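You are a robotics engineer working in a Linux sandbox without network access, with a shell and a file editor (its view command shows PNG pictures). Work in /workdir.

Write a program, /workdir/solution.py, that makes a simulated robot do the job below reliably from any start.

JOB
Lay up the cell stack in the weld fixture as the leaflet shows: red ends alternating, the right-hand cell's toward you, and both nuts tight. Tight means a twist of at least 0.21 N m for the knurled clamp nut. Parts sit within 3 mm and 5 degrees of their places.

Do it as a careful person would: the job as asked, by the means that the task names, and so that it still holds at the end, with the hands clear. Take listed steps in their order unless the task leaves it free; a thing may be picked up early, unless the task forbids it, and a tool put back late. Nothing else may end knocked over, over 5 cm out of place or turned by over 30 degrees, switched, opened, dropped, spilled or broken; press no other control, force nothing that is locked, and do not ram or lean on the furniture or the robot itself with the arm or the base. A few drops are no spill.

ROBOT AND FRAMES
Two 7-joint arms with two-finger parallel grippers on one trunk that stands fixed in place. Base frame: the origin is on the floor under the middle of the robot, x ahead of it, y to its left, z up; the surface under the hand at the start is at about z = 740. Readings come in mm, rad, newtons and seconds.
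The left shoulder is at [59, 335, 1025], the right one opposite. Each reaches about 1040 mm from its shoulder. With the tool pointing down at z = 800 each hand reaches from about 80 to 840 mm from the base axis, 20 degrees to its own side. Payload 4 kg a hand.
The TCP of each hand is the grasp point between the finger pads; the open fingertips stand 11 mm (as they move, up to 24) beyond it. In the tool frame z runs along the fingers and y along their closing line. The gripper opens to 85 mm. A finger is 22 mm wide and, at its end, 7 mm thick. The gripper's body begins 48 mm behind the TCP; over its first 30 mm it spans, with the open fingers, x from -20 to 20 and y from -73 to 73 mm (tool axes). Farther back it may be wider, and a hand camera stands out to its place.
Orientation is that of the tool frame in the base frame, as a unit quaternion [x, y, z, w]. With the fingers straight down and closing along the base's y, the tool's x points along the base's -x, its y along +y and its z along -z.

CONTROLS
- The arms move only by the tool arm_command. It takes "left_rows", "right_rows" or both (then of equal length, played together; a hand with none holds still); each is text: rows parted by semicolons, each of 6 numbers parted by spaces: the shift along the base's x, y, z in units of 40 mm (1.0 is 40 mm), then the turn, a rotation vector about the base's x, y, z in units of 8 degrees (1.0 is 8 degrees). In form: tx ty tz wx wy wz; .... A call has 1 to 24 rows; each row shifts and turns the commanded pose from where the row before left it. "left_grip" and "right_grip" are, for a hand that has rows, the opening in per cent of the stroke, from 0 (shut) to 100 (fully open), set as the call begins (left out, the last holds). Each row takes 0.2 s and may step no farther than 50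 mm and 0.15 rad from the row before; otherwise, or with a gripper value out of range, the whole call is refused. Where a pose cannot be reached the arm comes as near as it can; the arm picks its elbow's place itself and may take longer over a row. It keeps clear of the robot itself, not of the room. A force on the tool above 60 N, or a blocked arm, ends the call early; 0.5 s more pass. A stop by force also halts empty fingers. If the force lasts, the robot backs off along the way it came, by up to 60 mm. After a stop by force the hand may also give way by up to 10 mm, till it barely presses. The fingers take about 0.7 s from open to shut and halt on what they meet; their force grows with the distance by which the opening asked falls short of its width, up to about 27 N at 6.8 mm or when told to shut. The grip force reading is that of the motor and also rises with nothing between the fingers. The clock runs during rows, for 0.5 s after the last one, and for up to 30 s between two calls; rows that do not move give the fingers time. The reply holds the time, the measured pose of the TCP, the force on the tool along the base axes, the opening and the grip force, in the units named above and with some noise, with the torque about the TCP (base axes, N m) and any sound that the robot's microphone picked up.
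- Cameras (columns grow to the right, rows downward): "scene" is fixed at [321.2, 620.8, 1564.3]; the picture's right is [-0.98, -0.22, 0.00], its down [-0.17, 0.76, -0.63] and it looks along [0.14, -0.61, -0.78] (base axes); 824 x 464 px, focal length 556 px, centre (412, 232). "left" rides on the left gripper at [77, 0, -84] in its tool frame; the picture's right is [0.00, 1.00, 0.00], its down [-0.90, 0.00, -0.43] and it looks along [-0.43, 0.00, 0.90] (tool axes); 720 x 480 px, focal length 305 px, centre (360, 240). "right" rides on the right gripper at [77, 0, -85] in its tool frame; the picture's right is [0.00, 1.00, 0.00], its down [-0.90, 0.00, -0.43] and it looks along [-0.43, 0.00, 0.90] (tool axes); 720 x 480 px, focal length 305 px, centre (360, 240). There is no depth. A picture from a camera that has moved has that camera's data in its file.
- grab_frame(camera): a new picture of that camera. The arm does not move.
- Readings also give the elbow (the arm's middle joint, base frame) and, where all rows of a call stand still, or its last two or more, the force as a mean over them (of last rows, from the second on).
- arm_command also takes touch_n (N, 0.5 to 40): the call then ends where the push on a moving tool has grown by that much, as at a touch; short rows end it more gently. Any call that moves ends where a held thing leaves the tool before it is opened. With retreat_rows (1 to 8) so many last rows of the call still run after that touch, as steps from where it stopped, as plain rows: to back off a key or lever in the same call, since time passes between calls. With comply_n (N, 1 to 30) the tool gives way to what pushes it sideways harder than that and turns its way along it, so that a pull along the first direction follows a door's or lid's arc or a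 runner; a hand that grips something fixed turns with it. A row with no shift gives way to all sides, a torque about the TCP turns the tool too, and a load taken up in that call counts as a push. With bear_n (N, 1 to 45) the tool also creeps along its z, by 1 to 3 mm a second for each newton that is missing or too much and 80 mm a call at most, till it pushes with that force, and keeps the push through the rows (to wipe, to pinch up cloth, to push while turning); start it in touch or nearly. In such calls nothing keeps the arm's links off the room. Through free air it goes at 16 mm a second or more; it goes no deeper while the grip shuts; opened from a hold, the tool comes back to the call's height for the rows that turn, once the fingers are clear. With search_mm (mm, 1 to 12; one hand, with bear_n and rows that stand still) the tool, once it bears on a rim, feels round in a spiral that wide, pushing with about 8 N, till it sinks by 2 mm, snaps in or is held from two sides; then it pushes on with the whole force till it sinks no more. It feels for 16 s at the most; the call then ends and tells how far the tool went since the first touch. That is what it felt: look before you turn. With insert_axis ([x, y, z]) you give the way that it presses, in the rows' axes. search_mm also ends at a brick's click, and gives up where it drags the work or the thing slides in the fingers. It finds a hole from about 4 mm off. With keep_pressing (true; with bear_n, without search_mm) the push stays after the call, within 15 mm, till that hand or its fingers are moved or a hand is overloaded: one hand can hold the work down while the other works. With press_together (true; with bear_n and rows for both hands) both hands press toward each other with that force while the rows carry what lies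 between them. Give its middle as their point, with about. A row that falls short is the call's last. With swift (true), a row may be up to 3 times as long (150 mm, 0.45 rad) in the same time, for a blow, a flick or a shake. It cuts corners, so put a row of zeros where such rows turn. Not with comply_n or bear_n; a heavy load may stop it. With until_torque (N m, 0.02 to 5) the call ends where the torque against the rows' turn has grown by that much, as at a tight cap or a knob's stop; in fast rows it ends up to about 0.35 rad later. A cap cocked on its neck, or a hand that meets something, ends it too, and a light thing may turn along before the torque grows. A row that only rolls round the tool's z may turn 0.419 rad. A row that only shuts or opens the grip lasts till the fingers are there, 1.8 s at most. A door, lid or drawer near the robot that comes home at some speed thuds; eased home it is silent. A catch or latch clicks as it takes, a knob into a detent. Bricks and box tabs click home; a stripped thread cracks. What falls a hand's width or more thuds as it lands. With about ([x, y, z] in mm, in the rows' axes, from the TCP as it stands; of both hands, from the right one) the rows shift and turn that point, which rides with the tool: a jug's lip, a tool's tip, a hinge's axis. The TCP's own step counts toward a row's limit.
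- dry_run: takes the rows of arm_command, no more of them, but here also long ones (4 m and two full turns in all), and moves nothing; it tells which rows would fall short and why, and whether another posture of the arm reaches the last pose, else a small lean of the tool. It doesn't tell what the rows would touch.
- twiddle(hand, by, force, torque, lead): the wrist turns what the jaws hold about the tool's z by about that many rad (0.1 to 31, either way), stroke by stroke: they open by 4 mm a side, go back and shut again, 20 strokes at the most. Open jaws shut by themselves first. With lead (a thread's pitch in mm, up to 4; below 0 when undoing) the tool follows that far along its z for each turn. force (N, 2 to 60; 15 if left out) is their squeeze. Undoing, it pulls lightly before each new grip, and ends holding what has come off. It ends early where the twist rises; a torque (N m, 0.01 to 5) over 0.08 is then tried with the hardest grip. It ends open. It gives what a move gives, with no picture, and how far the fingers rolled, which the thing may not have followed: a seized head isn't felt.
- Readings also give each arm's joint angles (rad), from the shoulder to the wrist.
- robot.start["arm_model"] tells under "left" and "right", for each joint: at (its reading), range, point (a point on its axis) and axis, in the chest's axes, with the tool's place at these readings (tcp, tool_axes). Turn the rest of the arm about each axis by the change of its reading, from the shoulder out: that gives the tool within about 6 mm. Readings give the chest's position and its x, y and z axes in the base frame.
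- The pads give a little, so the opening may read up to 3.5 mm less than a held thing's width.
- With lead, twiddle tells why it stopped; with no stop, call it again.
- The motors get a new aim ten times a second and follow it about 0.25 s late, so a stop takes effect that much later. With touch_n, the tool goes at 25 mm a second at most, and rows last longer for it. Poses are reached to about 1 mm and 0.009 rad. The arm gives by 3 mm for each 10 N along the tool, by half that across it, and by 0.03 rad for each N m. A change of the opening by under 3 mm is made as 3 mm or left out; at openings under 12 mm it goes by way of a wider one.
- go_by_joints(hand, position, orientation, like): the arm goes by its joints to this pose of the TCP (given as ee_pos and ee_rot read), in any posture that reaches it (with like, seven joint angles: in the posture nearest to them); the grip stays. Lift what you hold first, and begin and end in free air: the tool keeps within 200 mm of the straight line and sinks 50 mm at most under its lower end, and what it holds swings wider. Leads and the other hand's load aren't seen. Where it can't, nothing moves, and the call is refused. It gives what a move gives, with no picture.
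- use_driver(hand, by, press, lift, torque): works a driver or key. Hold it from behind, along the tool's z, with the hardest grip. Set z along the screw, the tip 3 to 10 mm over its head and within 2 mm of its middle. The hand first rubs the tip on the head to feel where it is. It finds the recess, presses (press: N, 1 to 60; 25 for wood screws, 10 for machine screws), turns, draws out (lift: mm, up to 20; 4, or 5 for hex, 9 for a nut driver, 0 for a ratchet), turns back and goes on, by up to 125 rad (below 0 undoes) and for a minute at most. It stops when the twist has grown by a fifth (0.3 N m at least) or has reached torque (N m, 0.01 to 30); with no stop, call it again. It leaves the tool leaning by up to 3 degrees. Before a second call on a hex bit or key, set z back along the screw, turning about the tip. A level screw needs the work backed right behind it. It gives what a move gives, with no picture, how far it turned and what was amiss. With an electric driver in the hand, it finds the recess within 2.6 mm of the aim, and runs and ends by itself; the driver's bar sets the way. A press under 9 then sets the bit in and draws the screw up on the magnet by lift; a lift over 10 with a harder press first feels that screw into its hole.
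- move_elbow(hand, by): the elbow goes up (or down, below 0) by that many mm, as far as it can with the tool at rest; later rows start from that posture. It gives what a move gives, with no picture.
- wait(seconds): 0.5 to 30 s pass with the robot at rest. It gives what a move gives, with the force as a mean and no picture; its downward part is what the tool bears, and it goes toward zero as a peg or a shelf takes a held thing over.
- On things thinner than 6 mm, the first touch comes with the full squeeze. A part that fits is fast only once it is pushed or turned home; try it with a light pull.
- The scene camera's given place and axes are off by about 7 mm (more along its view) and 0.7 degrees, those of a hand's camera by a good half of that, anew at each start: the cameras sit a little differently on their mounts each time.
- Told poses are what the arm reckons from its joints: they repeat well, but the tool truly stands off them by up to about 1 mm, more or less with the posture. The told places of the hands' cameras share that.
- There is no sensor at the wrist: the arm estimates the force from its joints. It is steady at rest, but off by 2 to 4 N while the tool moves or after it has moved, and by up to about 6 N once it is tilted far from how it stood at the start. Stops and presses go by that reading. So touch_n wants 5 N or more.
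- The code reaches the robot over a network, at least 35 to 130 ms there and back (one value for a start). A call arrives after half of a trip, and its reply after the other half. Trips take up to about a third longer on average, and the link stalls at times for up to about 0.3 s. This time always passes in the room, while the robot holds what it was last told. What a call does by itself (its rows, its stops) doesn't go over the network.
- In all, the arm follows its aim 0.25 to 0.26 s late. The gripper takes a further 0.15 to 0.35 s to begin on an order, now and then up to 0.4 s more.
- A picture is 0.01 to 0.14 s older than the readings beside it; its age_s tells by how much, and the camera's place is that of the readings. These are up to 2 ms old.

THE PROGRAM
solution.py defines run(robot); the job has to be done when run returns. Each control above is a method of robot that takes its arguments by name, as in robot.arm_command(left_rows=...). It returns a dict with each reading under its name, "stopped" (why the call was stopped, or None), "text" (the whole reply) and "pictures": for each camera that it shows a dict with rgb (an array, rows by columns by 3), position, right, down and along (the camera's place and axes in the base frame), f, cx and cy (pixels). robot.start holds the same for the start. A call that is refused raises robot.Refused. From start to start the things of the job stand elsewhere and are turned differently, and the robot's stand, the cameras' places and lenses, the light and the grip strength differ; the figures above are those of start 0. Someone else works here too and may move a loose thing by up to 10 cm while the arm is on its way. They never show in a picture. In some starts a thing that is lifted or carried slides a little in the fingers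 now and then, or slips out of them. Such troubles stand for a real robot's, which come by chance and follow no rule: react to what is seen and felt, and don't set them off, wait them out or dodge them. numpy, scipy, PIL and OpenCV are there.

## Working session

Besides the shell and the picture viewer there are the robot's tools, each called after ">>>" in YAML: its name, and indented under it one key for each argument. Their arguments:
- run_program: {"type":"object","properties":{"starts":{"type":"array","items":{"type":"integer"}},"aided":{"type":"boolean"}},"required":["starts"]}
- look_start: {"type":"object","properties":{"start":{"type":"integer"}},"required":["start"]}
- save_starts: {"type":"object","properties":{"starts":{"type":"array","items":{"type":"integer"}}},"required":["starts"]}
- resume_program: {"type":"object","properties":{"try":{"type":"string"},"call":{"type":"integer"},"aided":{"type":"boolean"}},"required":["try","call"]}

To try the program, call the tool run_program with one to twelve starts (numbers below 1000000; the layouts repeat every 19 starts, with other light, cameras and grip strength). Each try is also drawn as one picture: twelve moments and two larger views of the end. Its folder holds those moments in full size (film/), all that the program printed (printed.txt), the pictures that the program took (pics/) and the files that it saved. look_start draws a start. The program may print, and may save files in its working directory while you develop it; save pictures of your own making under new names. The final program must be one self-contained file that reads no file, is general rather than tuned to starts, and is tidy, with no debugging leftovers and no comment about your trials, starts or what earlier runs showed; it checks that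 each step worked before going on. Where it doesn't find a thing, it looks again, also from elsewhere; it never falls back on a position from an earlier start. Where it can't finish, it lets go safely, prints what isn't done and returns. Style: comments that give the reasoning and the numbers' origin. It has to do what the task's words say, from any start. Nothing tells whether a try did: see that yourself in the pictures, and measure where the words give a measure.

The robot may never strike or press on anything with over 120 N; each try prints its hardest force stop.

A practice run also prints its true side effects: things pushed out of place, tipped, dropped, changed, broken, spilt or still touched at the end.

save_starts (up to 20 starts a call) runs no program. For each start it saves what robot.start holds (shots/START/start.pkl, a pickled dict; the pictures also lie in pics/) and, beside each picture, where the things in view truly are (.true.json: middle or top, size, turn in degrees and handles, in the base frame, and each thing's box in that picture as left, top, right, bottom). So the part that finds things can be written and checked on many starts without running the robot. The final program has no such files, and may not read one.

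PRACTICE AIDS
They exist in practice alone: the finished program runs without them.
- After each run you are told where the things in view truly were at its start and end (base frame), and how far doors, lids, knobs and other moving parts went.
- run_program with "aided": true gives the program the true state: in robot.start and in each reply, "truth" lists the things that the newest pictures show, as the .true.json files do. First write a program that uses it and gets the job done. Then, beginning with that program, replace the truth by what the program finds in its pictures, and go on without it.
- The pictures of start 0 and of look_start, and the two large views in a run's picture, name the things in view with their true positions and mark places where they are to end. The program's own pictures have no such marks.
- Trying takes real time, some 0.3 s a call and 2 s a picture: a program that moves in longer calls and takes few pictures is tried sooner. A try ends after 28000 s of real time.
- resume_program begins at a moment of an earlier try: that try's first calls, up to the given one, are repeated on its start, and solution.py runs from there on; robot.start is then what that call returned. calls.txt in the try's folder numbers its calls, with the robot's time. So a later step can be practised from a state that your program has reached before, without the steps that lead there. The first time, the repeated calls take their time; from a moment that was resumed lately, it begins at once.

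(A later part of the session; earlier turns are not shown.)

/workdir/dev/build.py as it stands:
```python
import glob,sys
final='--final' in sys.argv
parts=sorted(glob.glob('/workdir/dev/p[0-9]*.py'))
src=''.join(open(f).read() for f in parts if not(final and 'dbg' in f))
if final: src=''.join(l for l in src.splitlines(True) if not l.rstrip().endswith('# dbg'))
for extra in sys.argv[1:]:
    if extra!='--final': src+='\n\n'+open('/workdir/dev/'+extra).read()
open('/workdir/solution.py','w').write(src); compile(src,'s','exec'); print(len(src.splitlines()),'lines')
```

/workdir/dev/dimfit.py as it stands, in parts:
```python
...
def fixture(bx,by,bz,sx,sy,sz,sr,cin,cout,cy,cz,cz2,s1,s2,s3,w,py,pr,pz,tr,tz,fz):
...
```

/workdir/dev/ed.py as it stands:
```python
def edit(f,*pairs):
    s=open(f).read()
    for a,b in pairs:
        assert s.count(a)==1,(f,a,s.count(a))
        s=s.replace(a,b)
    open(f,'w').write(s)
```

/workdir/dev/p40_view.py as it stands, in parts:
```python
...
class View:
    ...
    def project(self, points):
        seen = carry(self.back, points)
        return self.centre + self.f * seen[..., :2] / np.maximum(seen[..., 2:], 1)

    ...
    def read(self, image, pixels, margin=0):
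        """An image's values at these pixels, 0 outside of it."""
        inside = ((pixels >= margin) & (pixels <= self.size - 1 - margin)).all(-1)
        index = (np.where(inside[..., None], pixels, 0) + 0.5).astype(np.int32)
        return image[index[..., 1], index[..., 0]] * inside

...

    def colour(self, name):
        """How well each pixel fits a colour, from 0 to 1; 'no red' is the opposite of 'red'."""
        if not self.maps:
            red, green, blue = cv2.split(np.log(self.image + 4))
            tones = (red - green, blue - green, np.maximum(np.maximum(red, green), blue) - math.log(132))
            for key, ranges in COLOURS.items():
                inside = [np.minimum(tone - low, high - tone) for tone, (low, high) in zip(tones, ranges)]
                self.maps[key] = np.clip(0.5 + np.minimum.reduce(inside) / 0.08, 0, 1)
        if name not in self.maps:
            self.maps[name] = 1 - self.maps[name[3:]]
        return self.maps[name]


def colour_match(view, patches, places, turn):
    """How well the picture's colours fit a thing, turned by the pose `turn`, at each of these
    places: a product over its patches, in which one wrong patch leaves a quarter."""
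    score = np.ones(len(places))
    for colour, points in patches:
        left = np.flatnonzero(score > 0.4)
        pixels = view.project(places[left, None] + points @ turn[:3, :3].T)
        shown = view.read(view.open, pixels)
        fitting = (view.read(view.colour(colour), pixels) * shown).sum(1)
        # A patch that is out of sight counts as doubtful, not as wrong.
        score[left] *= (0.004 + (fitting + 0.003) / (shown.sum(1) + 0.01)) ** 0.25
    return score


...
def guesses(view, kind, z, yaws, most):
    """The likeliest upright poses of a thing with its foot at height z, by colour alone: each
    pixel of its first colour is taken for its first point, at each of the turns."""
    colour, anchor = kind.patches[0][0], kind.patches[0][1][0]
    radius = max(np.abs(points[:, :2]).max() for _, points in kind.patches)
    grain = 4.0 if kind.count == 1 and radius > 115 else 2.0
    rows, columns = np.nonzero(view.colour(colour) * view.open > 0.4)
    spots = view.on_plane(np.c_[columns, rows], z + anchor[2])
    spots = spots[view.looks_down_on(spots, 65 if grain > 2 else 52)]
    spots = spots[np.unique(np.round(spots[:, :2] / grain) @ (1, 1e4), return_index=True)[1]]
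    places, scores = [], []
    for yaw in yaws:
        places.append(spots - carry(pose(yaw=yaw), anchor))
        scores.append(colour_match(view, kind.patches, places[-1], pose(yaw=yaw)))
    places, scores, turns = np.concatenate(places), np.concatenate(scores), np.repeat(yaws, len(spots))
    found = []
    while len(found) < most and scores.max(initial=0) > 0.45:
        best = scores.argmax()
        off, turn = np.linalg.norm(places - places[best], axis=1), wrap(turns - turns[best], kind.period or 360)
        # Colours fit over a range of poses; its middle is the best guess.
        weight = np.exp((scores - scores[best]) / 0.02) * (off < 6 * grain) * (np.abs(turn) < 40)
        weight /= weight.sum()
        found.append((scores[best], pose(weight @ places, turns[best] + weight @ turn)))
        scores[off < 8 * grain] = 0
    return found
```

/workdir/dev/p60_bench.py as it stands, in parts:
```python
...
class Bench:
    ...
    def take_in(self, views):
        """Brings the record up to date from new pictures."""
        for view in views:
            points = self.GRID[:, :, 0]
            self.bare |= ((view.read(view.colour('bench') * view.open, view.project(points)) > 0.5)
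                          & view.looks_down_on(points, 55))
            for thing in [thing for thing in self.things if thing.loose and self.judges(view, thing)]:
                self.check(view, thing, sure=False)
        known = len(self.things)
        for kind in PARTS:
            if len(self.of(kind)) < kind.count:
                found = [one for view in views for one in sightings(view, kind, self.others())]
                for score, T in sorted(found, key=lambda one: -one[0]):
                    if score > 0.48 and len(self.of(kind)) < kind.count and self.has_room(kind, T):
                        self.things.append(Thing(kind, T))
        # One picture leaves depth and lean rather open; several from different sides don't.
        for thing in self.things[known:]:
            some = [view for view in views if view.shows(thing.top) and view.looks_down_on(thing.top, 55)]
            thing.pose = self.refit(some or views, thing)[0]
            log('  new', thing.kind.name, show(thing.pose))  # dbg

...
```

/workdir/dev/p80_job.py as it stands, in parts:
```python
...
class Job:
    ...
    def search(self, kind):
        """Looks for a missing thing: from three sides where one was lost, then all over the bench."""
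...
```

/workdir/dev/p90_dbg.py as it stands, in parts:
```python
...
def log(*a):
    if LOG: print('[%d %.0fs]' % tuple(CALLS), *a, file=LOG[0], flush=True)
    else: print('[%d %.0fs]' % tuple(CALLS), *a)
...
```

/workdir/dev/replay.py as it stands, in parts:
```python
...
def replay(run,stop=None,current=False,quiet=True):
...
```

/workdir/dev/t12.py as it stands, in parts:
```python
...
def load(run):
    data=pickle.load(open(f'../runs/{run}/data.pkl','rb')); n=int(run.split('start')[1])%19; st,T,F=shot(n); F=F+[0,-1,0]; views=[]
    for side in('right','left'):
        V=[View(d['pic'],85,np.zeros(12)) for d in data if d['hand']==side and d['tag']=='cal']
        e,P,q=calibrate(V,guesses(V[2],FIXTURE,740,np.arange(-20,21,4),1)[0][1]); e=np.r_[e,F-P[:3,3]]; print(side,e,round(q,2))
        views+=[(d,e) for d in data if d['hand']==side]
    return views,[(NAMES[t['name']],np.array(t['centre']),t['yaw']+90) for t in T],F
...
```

View /workdir/runs/019_start10/film.png

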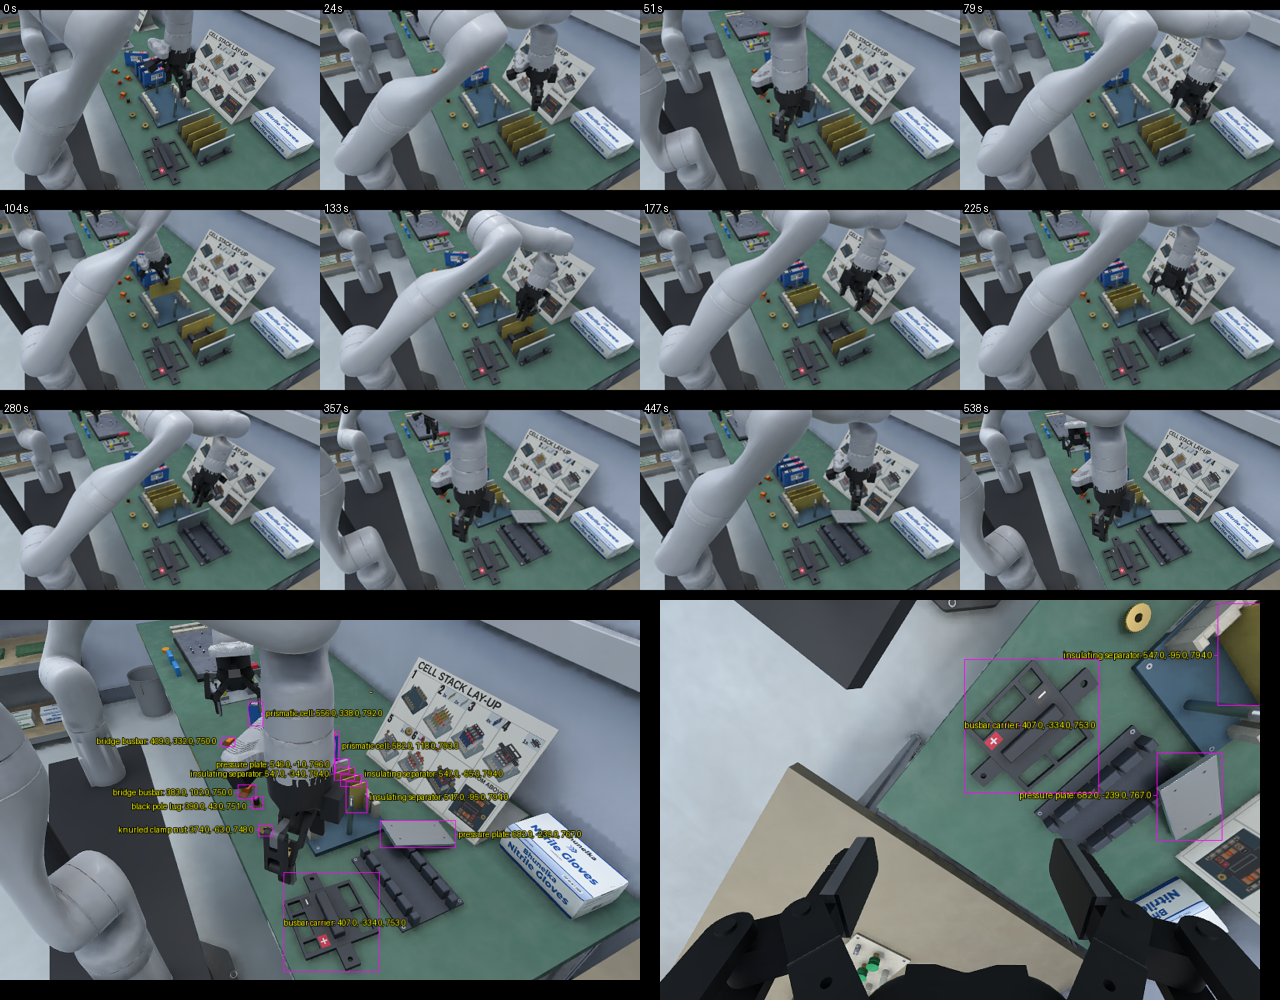

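View /workdir/runs/019_start11/film.png

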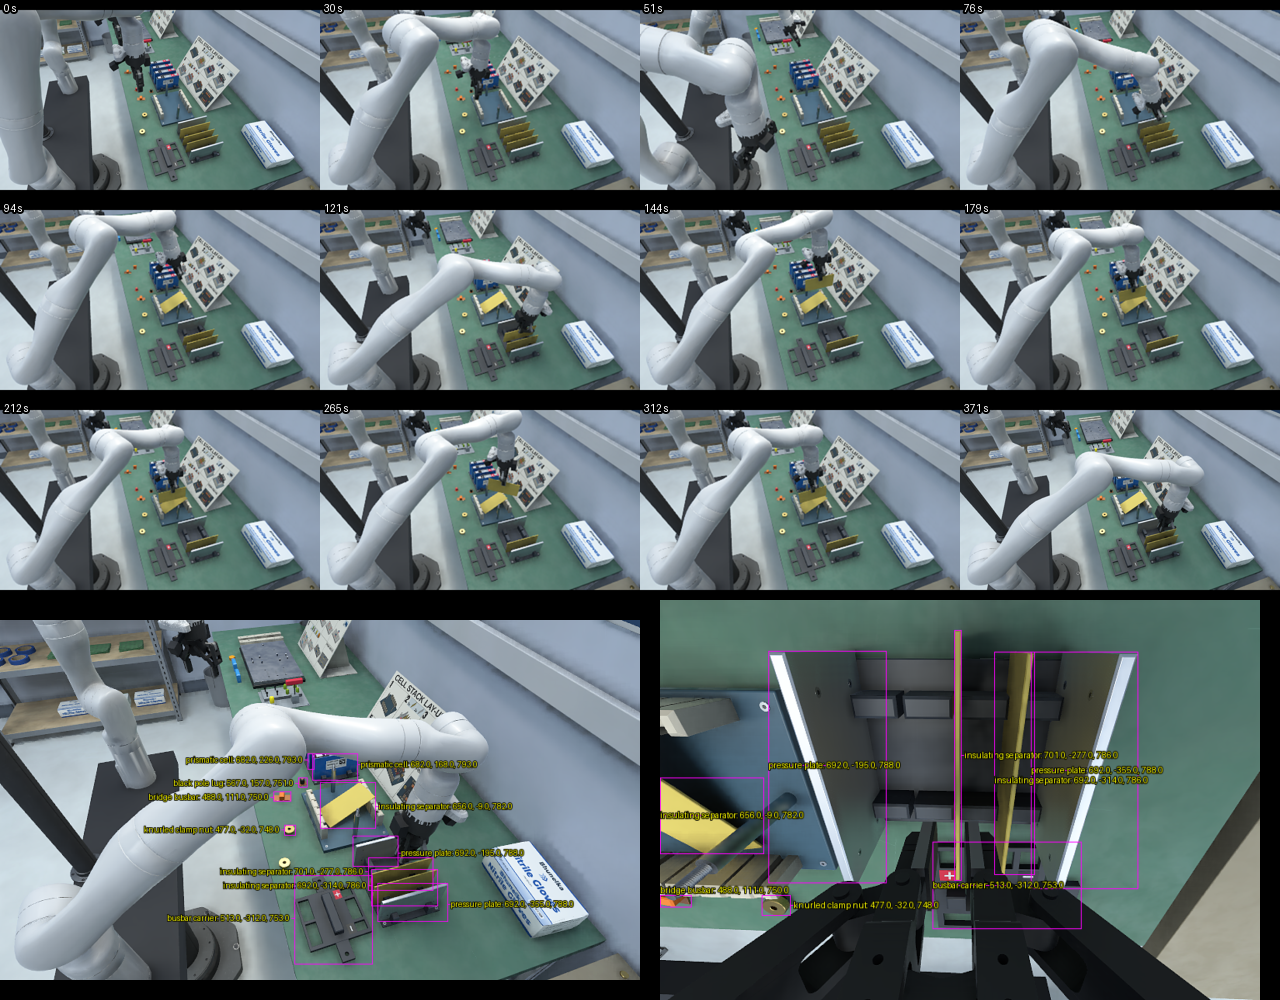

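```bash
cd /workdir/dev; python3 - <<'EOF'
import pickle
for run,a,b in (('019_start10',174,178),('019_start11',46,50),('018_start5',222,224),('018_start7',106,107)):
    T=pickle.load(open(f'/workdir/runs/{run}/tape.pkl','rb'))
    print(run)
    for i in range(a,b+1):
        n,k,r=T[i]
        if n!='arm_command': continue
        rows=k['right_rows'].split(';')
        print(' ',i,r['t'],len(rows),'rows, mid',' '.join('%.2f'%float(x) for x in rows[len(rows)//2].split()),r['right_ee_pos'],'w',r['right_width'],r['right_finger_force'],r['right_wrist_force'],r['text'].splitlines()[-1][:110] if 'chest' not in r['text'].splitlines()[-1] else '')
EOF
grep -E "TRUTH" ../runs/019_start1[01]/log.txt | awk '{print $0}' | cut -c14-130 | grep gauge | head -30
```

```text
019_start10
  174 286.7 1 rows, mid 0.00 0.00 0.00 0.00 0.00 0.00 [597.9, -243.9, 844.9] w 8.1 32.8 [0.1, 0.6, -0.3] 
  176 288.8 5 rows, mid 0.00 0.00 0.19 0.00 0.00 0.00 [597.8, -243.8, 874.9] w 8.1 32.5 [-0.4, 0.5, -4.1] 
  177 290.7 6 rows, mid 0.00 0.00 0.58 0.00 0.00 0.00 [597.2, -244.2, 989.9] w 8.1 32.7 [0.1, 0.6, -3.3] 
  178 293.6 24 rows, mid -0.02 0.10 0.01 0.03 -0.15 0.78 [589.0, -200.9, 1009.0] w 0.0 26.8 [0.5, -0.1, -1.8] stopped in row 12 (right hand): the held thing left the tool; the commanded pose is now the measured one
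019_start11
  46 83.4 1 rows, mid 0.00 0.00 0.00 0.00 0.00 0.00 [687.2, -232.4, 829.1] w 2.7 24.4 [0.7, -1.5, 1.1] 
  48 85.4 5 rows, mid 0.00 0.00 0.19 0.00 0.00 0.00 [687.3, -232.2, 859.9] w 2.7 23.6 [2.4, 1.2, -0.2] 
  49 87.3 6 rows, mid 0.00 0.00 0.58 0.00 0.00 0.00 [686.4, -232.7, 975.7] w 2.7 23.8 [2.9, -0.6, -0.8] 
  50 89.9 9 rows, mid -0.03 0.68 -0.00 0.03 0.01 0.00 [677.9, -15.1, 975.8] w 0.0 17.7 [2.2, 0.9, 0.1] heard: thud
018_start5
  222 371.8 1 rows, mid 0.00 0.00 0.00 0.00 0.00 0.00 [578.7, 18.4, 848.8] w 26.4 34.2 [-2.0, -1.0, 1.2] 
  223 373.5 5 rows, mid 0.00 0.00 0.19 0.00 0.00 0.00 [579.2, 18.2, 878.7] w 26.4 33.4 [0.7, -0.8, -9.0] 
  224 375.5 6 rows, mid 0.00 0.00 0.58 0.00 0.00 0.00 [578.9, 18.5, 995.9] w 0.0 24.2 [-2.1, -1.8, 3.1] stopped in row 6 (right hand): the held thing left the tool; the commanded pose is now the measured one
018_start7
  106 195.6 1 rows, mid 0.00 0.00 0.00 0.00 0.00 0.00 [693.8, -362.7, 828.7] w 2.7 20.5 [0.5, -0.8, 2.8] 
  107 197.2 5 rows, mid 0.00 0.00 0.19 0.00 0.00 0.00 [693.6, -362.6, 859.6] w 0.0 20.0 [1.5, -0.6, 0.2] stopped in row 5 (right hand): the held thing left the tool; the commanded pose is now the measured one
tart10/log.txt:[56 102s]   TRUTH gauge off [-0.31 -0.67  0.84] tilt 0 mine 0.4
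tart10/log.txt:[85 150s]   TRUTH gauge off [ 0.52 -1.25  0.53] tilt 0 mine 0.2
tart10/log.txt:[117 200s]   TRUTH gauge off [-0.03 -0.7   1.52] tilt 0 mine 0.3
tart10/log.txt:[148 249s]   TRUTH gauge off [ 0.1  -0.32 -0.55] tilt 0 mine 0.2
tart11/log.txt:[70 133s]   TRUTH gauge off [-1.38 -0.28  0.59] tilt 0 mine 0.4
tart11/log.txt:[81 146s]   TRUTH gauge off [-0.62 -0.03  2.68] tilt 2 mine 1.2
tart11/log.txt:[96 161s]   TRUTH gauge off [-0.35 -0.26  2.78] tilt 2 mine 0.2
tart11/log.txt:[111 177s]   TRUTH gauge off [-0.66  0.05  2.57] tilt 2 mine 0.3
tart11/log.txt:[126 193s]   TRUTH gauge off [0.48 0.07 2.31] tilt 3 mine 0.3
tart11/log.txt:[141 208s]   TRUTH gauge off [ 0.48 -0.07 -3.09] tilt 3 mine 0.6
tart11/log.txt:[153 228s]   TRUTH gauge off [ 3.27  0.44 -6.86] tilt 5 mine 2.3
tart11/log.txt:[174 269s]   TRUTH gauge off [-0.67 -0.39  0.69] tilt 0 mine 0.2
tart11/log.txt:[189 284s]   TRUTH gauge off [ 0.91 -0.37 -2.08] tilt 3 mine 0.2
tart11/log.txt:[200 297s]   TRUTH gauge off [ 1.58 -0.88 -1.72] tilt 5 mine 0.2
tart11/log.txt:[211 310s]   TRUTH gauge off [ 0.94 -0.88 -2.01] tilt 6 mine 0.4
tart11/log.txt:[226 326s]   TRUTH gauge off [ 2.12 -0.37 -2.01] tilt 8 mine 0.4
tart11/log.txt:[239 342s]   TRUTH gauge off [ 5.49 -1.01 -0.48] tilt 17 mine 0.6
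tart11/log.txt:[253 364s]   TRUTH gauge off [7.36 0.76 0.13] tilt 17 mine 2.4
```

```bash
cd /workdir/dev
cat > t29.py <<'EOF'
from replay import *
import resource
print('base',resource.getrusage(0).ru_maxrss//1024)
t=time.time(); job,_,ns=replay(sys.argv[1],38,current=True)
print('peak MB',resource.getrusage(0).ru_maxrss//1024,'t',time.time()-t,len(job.bench.things))
EOF
python3 t29.py 019_start10 2>&1 | tail -3
```

```text
base 84
peak MB 513 t 37.924049615859985 19
```

```bash
cd /workdir/dev; python3 - <<'EOF'
from ed import edit
edit('p40_view.py',
('''    def colour(self, name):
        """How well each pixel fits a colour, from 0 to 1; 'no red' is the opposite of 'red'."""
''','''    def colour(self, name):
        """How well each pixel beside the fingers fits a colour, from 0 to 255; 'no red' is the
        opposite of 'red'."""
'''),
('''                self.maps[key] = np.clip(0.5 + np.minimum.reduce(inside) / 0.08, 0, 1)
        if name not in self.maps:
            self.maps[name] = 1 - self.maps[name[3:]]
''','''                self.maps[key] = np.uint8(255 * np.clip(0.5 + np.minimum.reduce(inside) / 0.08, 0, 1)) * self.open
        if name not in self.maps:
            self.maps[name] = (255 - self.maps[name[3:]]) * self.open
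'''),
("        fitting = (view.read(view.colour(colour), pixels) * shown).sum(1)\n","        fitting = view.read(view.colour(colour), pixels).sum(1) / 255\n"),
("np.nonzero(view.colour(colour) * view.open > 0.4)","np.nonzero(view.colour(colour) > 100)"))
edit('p60_bench.py',("(view.read(view.colour('bench') * view.open, view.project(points)) > 0.5)","(view.read(view.colour('bench'), view.project(points)) > 127)"))
EOF
grep -n "\.colour(" p*.py; python3 build.py; python3 t29.py 019_start10 2>&1 | tail -3
```

```text
p40_view.py:105:        fitting = view.read(view.colour(colour), pixels).sum(1) / 255
p40_view.py:123:    rows, columns = np.nonzero(view.colour(colour) > 100)
p60_bench.py:186:            self.bare |= ((view.read(view.colour('bench'), view.project(points)) > 127)
1663 lines
base 84
peak MB 347 t 52.857219219207764 19
```

>>> run_program:
  starts: [2,4,6,8,12,13]
  aided: true

```text
start 2: the program ran to its end; ended at 433 s after 236 calls; force stops 0; side effects: none; picture: runs/020_start2/film.png
truly, at the start (base frame, mm): prismatic cell middle [600.0, 392.0, 787.0], turned -77.0 degrees; prismatic cell middle [682.0, 234.0, 793.0], turned -90.0 degrees; prismatic cell middle [682.0, 176.0, 793.0], turned -90.0 degrees; prismatic cell middle [667.0, 74.0, 787.0], turned -90.0 degrees; pressure plate middle [692.0, -245.0, 788.0], turned -90.0 degrees; pressure plate middle [692.0, -405.0, 788.0], turned -90.0 degrees; insulating separator middle [692.0, -283.0, 786.0], turned -90.0 degrees; insulating separator middle [692.0, -326.0, 786.0], turned -90.0 degrees; insulating separator middle [692.0, -363.0, 786.0], turned -90.0 degrees; busbar carrier middle [495.0, -438.0, 753.0], turned -102.0 degrees; bridge busbar middle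 [524.0, 96.0, 750.0], turned -120.0 degrees; bridge busbar middle [466.0, 41.0, 750.0], turned 85.0 degrees; bridge busbar middle [786.0, -96.0, 750.0], turned 145.0 degrees; black pole lug middle [497.0, 201.0, 751.0], turned -24.0 degrees; red pole lug middle [455.0, 125.0, 751.0], turned -40.0 degrees; knurled clamp nut middle [515.0, -36.0, 748.0], turned -140.0 degrees
truly, at the end (base frame, mm): prismatic cell middle [600.0, 392.0, 787.0], turned -77.0 degrees; prismatic cell middle [682.0, 234.0, 793.0], turned -90.0 degrees; prismatic cell middle [682.0, 176.0, 793.0], turned -90.0 degrees; prismatic cell middle [667.0, 74.0, 787.0], turned -90.0 degrees; pressure plate middle [692.0, -245.0, 788.0], turned -90.0 degrees; pressure plate middle [692.0, -405.0, 788.0], turned -90.0 degrees; insulating separator middle [648.0, -34.0, 794.0], turned -90.0 degrees; insulating separator middle [648.0, -65.0, 794.0], turned 90.0 degrees; insulating separator middle [682.0, -311.0, 775.0], turned -157.0 degrees; busbar carrier middle [495.0, -438.0, 753.0], turned -102.0 degrees; bridge busbar middle [524.0, 96.0, 750.0], turned -120.0 degrees; bridge busbar middle [466.0, 41.0, 750.0], turned 85.0 degrees; bridge busbar middle [447.0, -65.0, 750.0], turned 90.0 degrees; black pole lug middle [497.0, 201.0, 751.0], turned -24.0 degrees; red pole lug middle [455.0, 125.0, 751.0], turned -40.0 degrees; knurled clamp nut middle [515.0, -36.0, 748.0], turned -140.0 degrees
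Trouble: the separator slipped out of the fingers
Trouble: no separator was found standing on the bench
Trouble: no separator was found standing on the bench
Not done: no separator was found standing on the bench

start 4: the program ran to its end; ended at 1250 s after 595 calls; force stops 0; side effects: none; picture: runs/020_start4/film.png
truly, at the start (base frame, mm): prismatic cell middle [648.0, 380.0, 787.0], turned -139.0 degrees; prismatic cell middle [682.0, 184.0, 793.0], turned -90.0 degrees; prismatic cell middle [682.0, 126.0, 793.0], turned -90.0 degrees; prismatic cell middle [682.0, 68.0, 793.0], turned -90.0 degrees; pressure plate middle [692.0, -295.0, 788.0], turned -90.0 degrees; pressure plate middle [692.0, -455.0, 788.0], turned -90.0 degrees; insulating separator middle [692.0, -333.0, 786.0], turned -90.0 degrees; insulating separator middle [692.0, -376.0, 786.0], turned -90.0 degrees; insulating separator middle [692.0, -413.0, 786.0], turned -90.0 degrees; busbar carrier middle [502.0, -409.0, 753.0], turned -85.0 degrees; bridge busbar middle [547.0, 159.0, 750.0], turned -145.0 degrees; bridge busbar middle [524.0, 54.0, 750.0], turned -173.0 degrees; bridge busbar middle [455.0, 164.0, 750.0], turned 122.0 degrees; black pole lug middle [504.0, -24.0, 751.0], turned 51.0 degrees; red pole lug middle [441.0, -48.0, 751.0], turned -123.0 degrees; knurled clamp nut middle [472.0, -123.0, 748.0], turned 51.0 degrees
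truly, at the end (base frame, mm): prismatic cell middle [647.0, -100.0, 801.0], turned 90.0 degrees; prismatic cell middle [648.0, -130.0, 801.0], turned -90.0 degrees; prismatic cell middle [647.0, -69.0, 801.0], turned -90.0 degrees; prismatic cell middle [647.0, -160.0, 801.0], turned 90.0 degrees; pressure plate middle [647.0, -51.0, 796.0], turned -90.0 degrees; pressure plate middle [648.0, -179.0, 796.0], turned -90.0 degrees; insulating separator middle [647.0, -84.0, 794.0], turned -90.0 degrees; insulating separator middle [647.0, -115.0, 794.0], turned 90.0 degrees; insulating separator middle [647.0, -145.0, 794.0], turned 90.0 degrees; busbar carrier middle [646.0, -115.0, 858.0], turned -90.0 degrees; bridge busbar middle [591.0, -115.0, 859.0], turned -90.0 degrees; bridge busbar middle [701.0, -145.0, 859.0], turned -90.0 degrees; bridge busbar middle [702.0, -84.0, 859.0], turned 90.0 degrees; black pole lug middle [592.0, -69.0, 860.0], turned 90.0 degrees; red pole lug middle [592.0, -160.0, 860.0], turned -89.0 degrees; knurled clamp nut middle [647.0, -19.0, 862.0], turned -140.0 degrees
Done.

start 6: the program ran to its end; ended at 1238 s after 565 calls; force stops 0; side effects: none; picture: runs/020_start6/film.png
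truly, at the start (base frame, mm): prismatic cell middle [632.0, 242.0, 793.0], turned -90.0 degrees; prismatic cell middle [632.0, 184.0, 793.0], turned -90.0 degrees; prismatic cell middle [632.0, 126.0, 793.0], turned -90.0 degrees; prismatic cell middle [632.0, 68.0, 793.0], turned -90.0 degrees; pressure plate middle [642.0, -295.0, 788.0], turned -90.0 degrees; pressure plate middle [642.0, -455.0, 788.0], turned -90.0 degrees; insulating separator middle [642.0, -334.0, 786.0], turned -90.0 degrees; insulating separator middle [642.0, -376.0, 786.0], turned -90.0 degrees; insulating separator middle [642.0, -414.0, 786.0], turned -90.0 degrees; busbar carrier middle [453.0, -431.0, 753.0], turned -85.0 degrees; bridge busbar middle [516.0, 317.0, 750.0], turned 21.0 degrees; bridge busbar middle [415.0, 47.0, 750.0], turned 80.0 degrees; bridge busbar middle [425.0, 140.0, 750.0], turned 54.0 degrees; black pole lug middle [489.0, 76.0, 751.0], turned -57.0 degrees; red pole lug middle [406.0, -56.0, 751.0], turned -80.0 degrees; knurled clamp nut middle [376.0, -131.0, 748.0], turned 74.0 degrees
truly, at the end (base frame, mm): prismatic cell middle [596.0, -69.0, 801.0], turned -90.0 degrees; prismatic cell middle [598.0, -100.0, 801.0], turned 90.0 degrees; prismatic cell middle [598.0, -130.0, 801.0], turned -90.0 degrees; prismatic cell middle [596.0, -160.0, 801.0], turned 90.0 degrees; pressure plate middle [597.0, -51.0, 796.0], turned 90.0 degrees; pressure plate middle [597.0, -178.0, 796.0], turned 90.0 degrees; insulating separator middle [597.0, -85.0, 794.0], turned 90.0 degrees; insulating separator middle [597.0, -115.0, 794.0], turned 90.0 degrees; insulating separator middle [597.0, -145.0, 794.0], turned 90.0 degrees; busbar carrier middle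 [597.0, -115.0, 858.0], turned -90.0 degrees; bridge busbar middle [543.0, -116.0, 859.0], turned 90.0 degrees; bridge busbar middle [652.0, -85.0, 859.0], turned 90.0 degrees; bridge busbar middle [653.0, -146.0, 859.0], turned 90.0 degrees; black pole lug middle [543.0, -69.0, 860.0], turned -87.0 degrees; red pole lug middle [543.0, -161.0, 860.0], turned -90.0 degrees; knurled clamp nut middle [597.0, -19.0, 862.0], turned 67.0 degrees
Done.

start 8: the program ran to its end; ended at 1347 s after 635 calls; force stops 0; side effects: none; picture: runs/020_start8/film.png
truly, at the start (base frame, mm): prismatic cell middle [877.0, 253.0, 787.0], turned 88.0 degrees; prismatic cell middle [682.0, 234.0, 793.0], turned -90.0 degrees; prismatic cell middle [682.0, 176.0, 793.0], turned -90.0 degrees; prismatic cell middle [682.0, 118.0, 793.0], turned -90.0 degrees; pressure plate middle [692.0, -245.0, 788.0], turned -90.0 degrees; pressure plate middle [692.0, -405.0, 788.0], turned -90.0 degrees; insulating separator middle [692.0, -283.0, 786.0], turned -90.0 degrees; insulating separator middle [692.0, -326.0, 786.0], turned -90.0 degrees; insulating separator middle [692.0, -363.0, 786.0], turned -90.0 degrees; busbar carrier middle [501.0, -356.0, 753.0], turned 87.0 degrees; bridge busbar middle [486.0, 121.0, 750.0], turned 39.0 degrees; bridge busbar middle [768.0, 57.0, 750.0], turned -110.0 degrees; bridge busbar middle [489.0, -81.0, 750.0], turned -24.0 degrees; black pole lug middle [546.0, 97.0, 751.0], turned 38.0 degrees; red pole lug middle [427.0, 181.0, 751.0], turned -84.0 degrees; knurled clamp nut middle [476.0, 48.0, 748.0], turned -4.0 degrees
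truly, at the end (base frame, mm): prismatic cell middle [646.0, -19.0, 801.0], turned -90.0 degrees; prismatic cell middle [647.0, -49.0, 801.0], turned 90.0 degrees; prismatic cell middle [648.0, -80.0, 801.0], turned -90.0 degrees; prismatic cell middle [646.0, -110.0, 801.0], turned 90.0 degrees; pressure plate middle [648.0, -1.0, 796.0], turned -90.0 degrees; pressure plate middle [647.0, -128.0, 796.0], turned -90.0 degrees; insulating separator middle [647.0, -34.0, 794.0], turned -90.0 degrees; insulating separator middle [648.0, -65.0, 794.0], turned 90.0 degrees; busbar carrier middle [648.0, -65.0, 858.0], turned -90.0 degrees; bridge busbar middle [703.0, -34.0, 859.0], turned 90.0 degrees; bridge busbar middle [703.0, -95.0, 859.0], turned -90.0 degrees; bridge busbar middle [593.0, -64.0, 859.0], turned -90.0 degrees; black pole lug middle [593.0, -19.0, 860.0], turned 89.0 degrees; red pole lug middle [593.0, -111.0, 860.0], turned -89.0 degrees; knurled clamp nut middle [647.0, -161.0, 862.0], turned -91.0 degrees; knurled clamp nut middle [647.0, 31.0, 862.0], turned 46.0 degrees
Trouble: the pressure plate is no longer where it was
Done.

start 12: the program ran to its end; ended at 1205 s after 583 calls; force stops 0; side effects: none; picture: runs/020_start12/film.png
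truly, at the start (base frame, mm): prismatic cell middle [688.0, 413.0, 787.0], turned 60.0 degrees; prismatic cell middle [582.0, 284.0, 793.0], turned -90.0 degrees; prismatic cell middle [582.0, 226.0, 793.0], turned -90.0 degrees; prismatic cell middle [582.0, 168.0, 793.0], turned -90.0 degrees; pressure plate middle [592.0, -195.0, 788.0], turned -90.0 degrees; pressure plate middle [592.0, -355.0, 788.0], turned -90.0 degrees; insulating separator middle [592.0, -234.0, 786.0], turned -90.0 degrees; insulating separator middle [592.0, -276.0, 786.0], turned -90.0 degrees; insulating separator middle [592.0, -314.0, 786.0], turned -90.0 degrees; busbar carrier middle [409.0, -266.0, 753.0], turned -86.0 degrees; bridge busbar middle [353.0, 327.0, 750.0], turned 111.0 degrees; bridge busbar middle [431.0, 313.0, 750.0], turned 14.0 degrees; bridge busbar middle [491.0, 472.0, 750.0], turned -93.0 degrees; black pole lug middle [372.0, 228.0, 751.0], turned -65.0 degrees; red pole lug middle [472.0, 210.0, 751.0], turned 58.0 degrees; knurled clamp nut middle [361.0, 15.0, 748.0], turned 160.0 degrees
truly, at the end (base frame, mm): prismatic cell middle [547.0, 30.0, 801.0], turned -90.0 degrees; prismatic cell middle [546.0, -61.0, 801.0], turned 90.0 degrees; prismatic cell middle [546.0, 0.0, 801.0], turned 90.0 degrees; prismatic cell middle [546.0, -30.0, 801.0], turned -90.0 degrees; pressure plate middle [547.0, 49.0, 796.0], turned -90.0 degrees; pressure plate middle [548.0, -78.0, 796.0], turned 90.0 degrees; insulating separator middle [546.0, -15.0, 794.0], turned -90.0 degrees; insulating separator middle [548.0, 15.0, 794.0], turned 90.0 degrees; insulating separator middle [547.0, -46.0, 794.0], turned 90.0 degrees; busbar carrier middle [547.0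, -15.0, 858.0], turned -90.0 degrees; bridge busbar middle [601.0, 15.0, 859.0], turned 90.0 degrees; bridge busbar middle [601.0, -46.0, 859.0], turned 90.0 degrees; bridge busbar middle [493.0, -14.0, 859.0], turned 90.0 degrees; black pole lug middle [492.0, 30.0, 860.0], turned -90.0 degrees; red pole lug middle [492.0, -60.0, 860.0], turned 88.0 degrees; knurled clamp nut middle [547.0, -111.0, 862.0], turned -22.0 degrees
Trouble: the black pole lug is no longer where it was
Done.

start 13: the program ran to its end; ended at 279 s after 170 calls; force stops 0; side effects: none; picture: runs/020_start13/film.png
truly, at the start (base frame, mm): prismatic cell middle [802.0, 251.0, 787.0], turned -119.0 degrees; prismatic cell middle [632.0, 234.0, 793.0], turned -90.0 degrees; prismatic cell middle [632.0, 176.0, 793.0], turned -90.0 degrees; prismatic cell middle [632.0, 118.0, 793.0], turned -90.0 degrees; pressure plate middle [642.0, -245.0, 788.0], turned -90.0 degrees; pressure plate middle [642.0, -405.0, 788.0], turned -90.0 degrees; insulating separator middle [642.0, -284.0, 786.0], turned -90.0 degrees; insulating separator middle [642.0, -326.0, 786.0], turned -90.0 degrees; insulating separator middle [642.0, -364.0, 786.0], turned -90.0 degrees; busbar carrier middle [412.0, -383.0, 753.0], turned 100.0 degrees; bridge busbar middle [458.0, 385.0, 750.0], turned -148.0 degrees; bridge busbar middle [490.0, 245.0, 750.0], turned 57.0 degrees; bridge busbar middle [383.0, -149.0, 750.0], turned 154.0 degrees; black pole lug middle [735.0, 22.0, 751.0], turned 18.0 degrees; red pole lug middle [441.0, -232.0, 751.0], turned 6.0 degrees; knurled clamp nut middle [401.0, 6.0, 748.0], turned -179.0 degrees
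truly, at the end (base frame, mm): prismatic cell middle [802.0, 251.0, 787.0], turned -119.0 degrees; prismatic cell middle [632.0, 234.0, 793.0], turned -90.0 degrees; prismatic cell middle [632.0, 176.0, 793.0], turned -90.0 degrees; prismatic cell middle [632.0, 118.0, 793.0], turned -90.0 degrees; pressure plate middle [642.0, -245.0, 788.0], turned -90.0 degrees; pressure plate middle [642.0, -405.0, 788.0], turned -90.0 degrees; insulating separator middle [597.0, -95.0, 794.0], turned 90.0 degrees; insulating separator middle [597.0, -64.0, 794.0], turned 90.0 degrees; insulating separator middle [598.0, -34.0, 794.0], turned 90.0 degrees; busbar carrier middle [412.0, -383.0, 753.0], turned 100.0 degrees; bridge busbar middle [458.0, 385.0, 750.0], turned -148.0 degrees; bridge busbar middle [490.0, 245.0, 750.0], turned 57.0 degrees; bridge busbar middle [383.0, -149.0, 750.0], turned 154.0 degrees; black pole lug middle [396.0, -66.0, 751.0], turned 3.0 degrees; red pole lug middle [441.0, -232.0, 751.0], turned 6.0 degrees; knurled clamp nut middle [401.0, 6.0, 748.0], turned -179.0 degrees
Trouble: the pressure plate is no longer where it was
Trouble: the pressure plate is no longer where it was
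Trouble: the pressure plate is no longer where it was
Not done: the pressure plate is no longer where it was
```

```bash
cd /workdir/runs; for s in 2 4 6 8 12 13; do echo "== $s"; grep -E "TROUBLE|CAUGHT|FORGET|REFUSED|STAGE|not allowed|real time|thud" 020_start$s/log.txt | cut -c1-150; python3 - <<EOF
import re
cur='';L=open('020_start$s/log.txt').read().splitlines()
for i,l in enumerate(L):
    if ' direct ' in l or 'STAGE' in l: cur=l[:90]
    m=re.search(r'TRUTH gauge off \[(.*)\] tilt (\S+) mine (\S+)',l)
    n=re.search(r'in hand \((\S+) (\S+) (\S+) \| (\S+) (\S+) (\S+)\)',l)
    if n and (max(abs(float(x)) for x in n.groups()[:3])>1.2 or abs(float(n[5]))>1.2): print('   SLID',cur,'\n       ',l,L[i+1][10:])
    elif m and (max(abs(float(x)) for x in m[1].split())>2.6 or abs(float(m[2])-float(m[3]))>1.6): print('   OFF',cur[:60],l)
EOF
done; tail -22 020_start13/log.txt | cut -c1-190
```

```text
== 2
[38 97s] middle separator STAGE bridge busbar right cost 5.9 grasp 300 18 7.5 (787.17 -98.16 739.22 | -0.09 -0.03 55.00) -> (447.84 -66.41 740.00 | 0.
[132 232s]    !! arm_command stopped in row 5 (right hand): the held thing left the tool; the commanded pose is now the measured one ['heard: thud']
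[132 232s] TROUBLE the separator slipped out of the fingers
[184 331s] TROUBLE no separator was found standing on the bench
[236 433s] TROUBLE no separator was found standing on the bench
[236 433s] real time 413 cpu 102
== 4
[225 350s] cell 1 from the right STAGE cell left cost 1.5 grasp 0 12 77 (682.17 69.59 745.70 | 0.74 0.10 0.20) -> (486.62 225.46 740.00 | 0.00 0.00 18
[595 1250s] real time 850 cpu 104
   OFF [165 264s] right plate direct right cost 6.4 grasp 180 -12 7 [180 288s]   TRUTH gauge off [-0.28  0.72  3.09] tilt 0 mine 0.2
== 6
[565 1238s] real time 837 cpu 93
== 8
[38 101s] middle separator STAGE bridge busbar right cost 8.5 grasp 90 -24 7.5 (767.42 56.63 739.94 | -0.16 0.11 160.11) -> (446.68 -24.71 740.00 | 0.
[154 271s] TROUBLE the pressure plate is no longer where it was
[249 397s] cell 1 from the right STAGE cell left cost 0.4 grasp 0 12 77 (681.96 118.42 745.53 | 0.37 -0.10 -0.02) -> (426.50 -144.68 740.00 | 0.00 0.0
[331 518s] cell 4 from the right STAGE cell left cost 10.4 grasp 180 36 77 (877.67 252.24 739.18 | 0.10 0.01 177.92) -> (507.06 235.20 740.00 | 0.00 0
[635 1347s] real time 856 cpu 112
   SLID [155 271s] left plate direct right cost 3.9 grasp 0 18 72 (691.64 -245.78 753.30 | 0.34 0. 
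        [170 291s]   in hand (-0.29 -0.06 -3.77 | -0.04 0.59 0.13) w 8.0    TRUTH gauge off [ 0.26 -0.37 -1.97] tilt 0 mine 0.2
== 12
[508 1120s] TROUBLE the black pole lug is no longer where it was
[512 1125s]   FORGET black pole lug (371.97 227.69 739.44 | 0.08 -0.05 24.28) 0.01103973596808791 0.25532416164393484
[562 1184s]   CAUGHT
[583 1205s] real time 839 cpu 95
== 13
[37 63s] middle separator STAGE black pole lug left cost 2.1 grasp 270 12 7.5 (734.89 23.79 739.74 | 0.03 -0.06 108.12) -> (397.31 -63.65 740.00 | 0.0
[156 266s] TROUBLE the pressure plate is no longer where it was
[163 273s] TROUBLE the pressure plate is no longer where it was
[170 279s] TROUBLE the pressure plate is no longer where it was
[170 279s] real time 316 cpu 80
[135 244s]   held ['0.63', '0.55', '0.50', '0.45'] (0.12 -0.04 -1.26 | -0.00 0.17 0.05)
[135 244s]   in hand (-0.12 -0.03 -0.01 | -0.01 0.04 0.04) w 2.8
[135 244s]   TRUTH gauge off [ 0.29 -1.46  1.53] tilt 0 mine 0.0
[137 245s]   anchor 0.67 (0.35 0.08 0.00 | -0.03 0.00 -0.01) miss (-0.53 0.26 60.53 | 0.03 0.01 0.09)
[139 246s]   anchor 0.66 (0.63 -0.16 0.03 | -0.02 0.03 -0.02) miss (0.28 -0.32 55.42 | 0.01 -0.06 -0.46)
[140 250s]   fed False short 0 (-0.46 -0.42 -1.37 | 0.16 0.12 0.02) [ 0.3 -0.6  4.4]
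[147 258s]   seated [0.75 0.69] 0.72 (-0.18 0.25 -2.01 | -0.00 0.08 -0.03) [0.72 0.7  0.37 0.41 0.14 0.21 0.21 0.15]
[148 258s] left plate direct right cost 3.6 grasp 0 18 72 (642.86 -243.78 744.79 | -0.54 -0.18 0.13) -> (597.16 0.24 754.00 | 0.00 0.00 0.14)
[150 261s]   inspect True (-0.88 -0.26 5.08 | 1.19 0.74 0.46)
[151 261s] left plate direct right cost 3.8 grasp 0 18 72 (641.97 -244.00 749.87 | 0.64 0.56 0.58) -> (597.16 0.24 754.00 | 0.00 0.00 0.14)
[153 263s]   inspect True (-0.18 -0.06 1.23 | 0.14 -0.26 0.03)
[156 266s]   hover 0.67 0.27 (0.05 0.30 -1.03 | -0.85 -0.05 -0.59) (641.84 -243.76 750.07 | -0.07 0.26 0.01)
[156 266s] TROUBLE the pressure plate is no longer where it was
[157 266s] left plate direct right cost 3.8 grasp 0 18 72 (641.80 -244.07 751.10 | 0.78 0.31 0.60) -> (597.16 0.24 754.00 | 0.00 0.00 0.14)
[160 270s]   inspect True (0.14 -0.09 0.55 | 0.09 -0.31 0.07)
[163 273s]   hover 0.66 0.27 (-0.03 0.37 -1.09 | -0.90 0.54 -0.62) (641.91 -243.78 750.56 | -0.03 0.54 0.06)
[163 273s] TROUBLE the pressure plate is no longer where it was
[164 273s] left plate direct right cost 3.8 grasp 0 18 72 (641.94 -244.17 751.64 | 0.87 -0.01 0.67) -> (597.16 0.24 754.00 | 0.00 0.00 0.14)
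[167 276s]   inspect True (-0.25 -0.14 -0.61 | -0.01 -0.10 -0.06)
[170 279s]   hover 0.67 0.27 (0.06 0.38 -0.80 | -0.89 0.34 -0.62) (641.76 -243.91 750.23 | -0.02 0.24 -0.01)
[170 279s] TROUBLE the pressure plate is no longer where it was
[170 279s] real time 316 cpu 80
```

```bash
cd /workdir/dev
cat mont.py; ls ../runs/020_start2/pics/*.png | awk -F/ '{print $NF}' | tr '\n' ' ' | cut -c1-1500; python3 -c "import cv2,scipy,numpy,sys;print(cv2.__version__,scipy.__version__,numpy.__version__,sys.version)"
```

```text
import sys
from PIL import Image
# usage: mont.py out cols scale rot files...
out,cols,sc,rot=sys.argv[1],int(sys.argv[2]),float(sys.argv[3]),int(sys.argv[4])
ims=[Image.open(f).convert('RGB').rotate(rot,expand=True) for f in sys.argv[5:]]
ims=[i.resize((int(i.width*sc),int(i.height*sc)),Image.LANCZOS) for i in ims]
w=max(i.width for i in ims);h=max(i.height for i in ims)
W=Image.new('RGB',(w*cols,h*((len(ims)+cols-1)//cols)))
for k,i in enumerate(ims): W.paste(i,((k%cols)*w,(k//cols)*h))
W.save(out)
000_left.png 000_right.png 000_scene.png 004_right.png 006_right.png 009_right.png 011_right.png 013_right.png 017_right.png 019_right.png 022_right.png 026_left.png 028_left.png 031_left.png 033_left.png 036_left.png 040_left.png 042_left.png 045_left.png 050_right.png 054_right.png 059_right.png 065_right.png 075_right.png 079_right.png 083_right.png 091_right.png 093_right.png 095_right.png 097_right.png 104_right.png 106_right.png 110_right.png 113_right.png 117_right.png 123_right.png 125_right.png 127_right.png 129_right.png 132_right.png 138_right.png 141_right.png 145_right.png 148_right.png 153_right.png 160_right.png 162_right.png 164_right.png 167_right.png 169_right.png 172_right.png 174_right.png 177_right.png 180_left.png 182_left.png 186_left.png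 188_left.png 190_left.png 194_right.png 196_right.png 198_right.png 200_right.png 202_right.png 206_left.png 208_left.png 210_left.png 213_left.png 215_left.png 218_right.png 220_right.png 223_right.png 225_right.png 227_right.png 230_right.png 232_right.png 234_right.png 238_left.png 240_left.png 243_left.png 245_left.png 247_left.png 251_right.png 253_right.png 255_right.png 257_right.png 259_right.png 263_left.png 265_left.png 267_left.png 269_left.png 271_left.png 
4.12.0 1.16.1 2.3.5 3.13.15 (main, Aug  5 2026, 12:25:43) [GCC 15.3.0]
```

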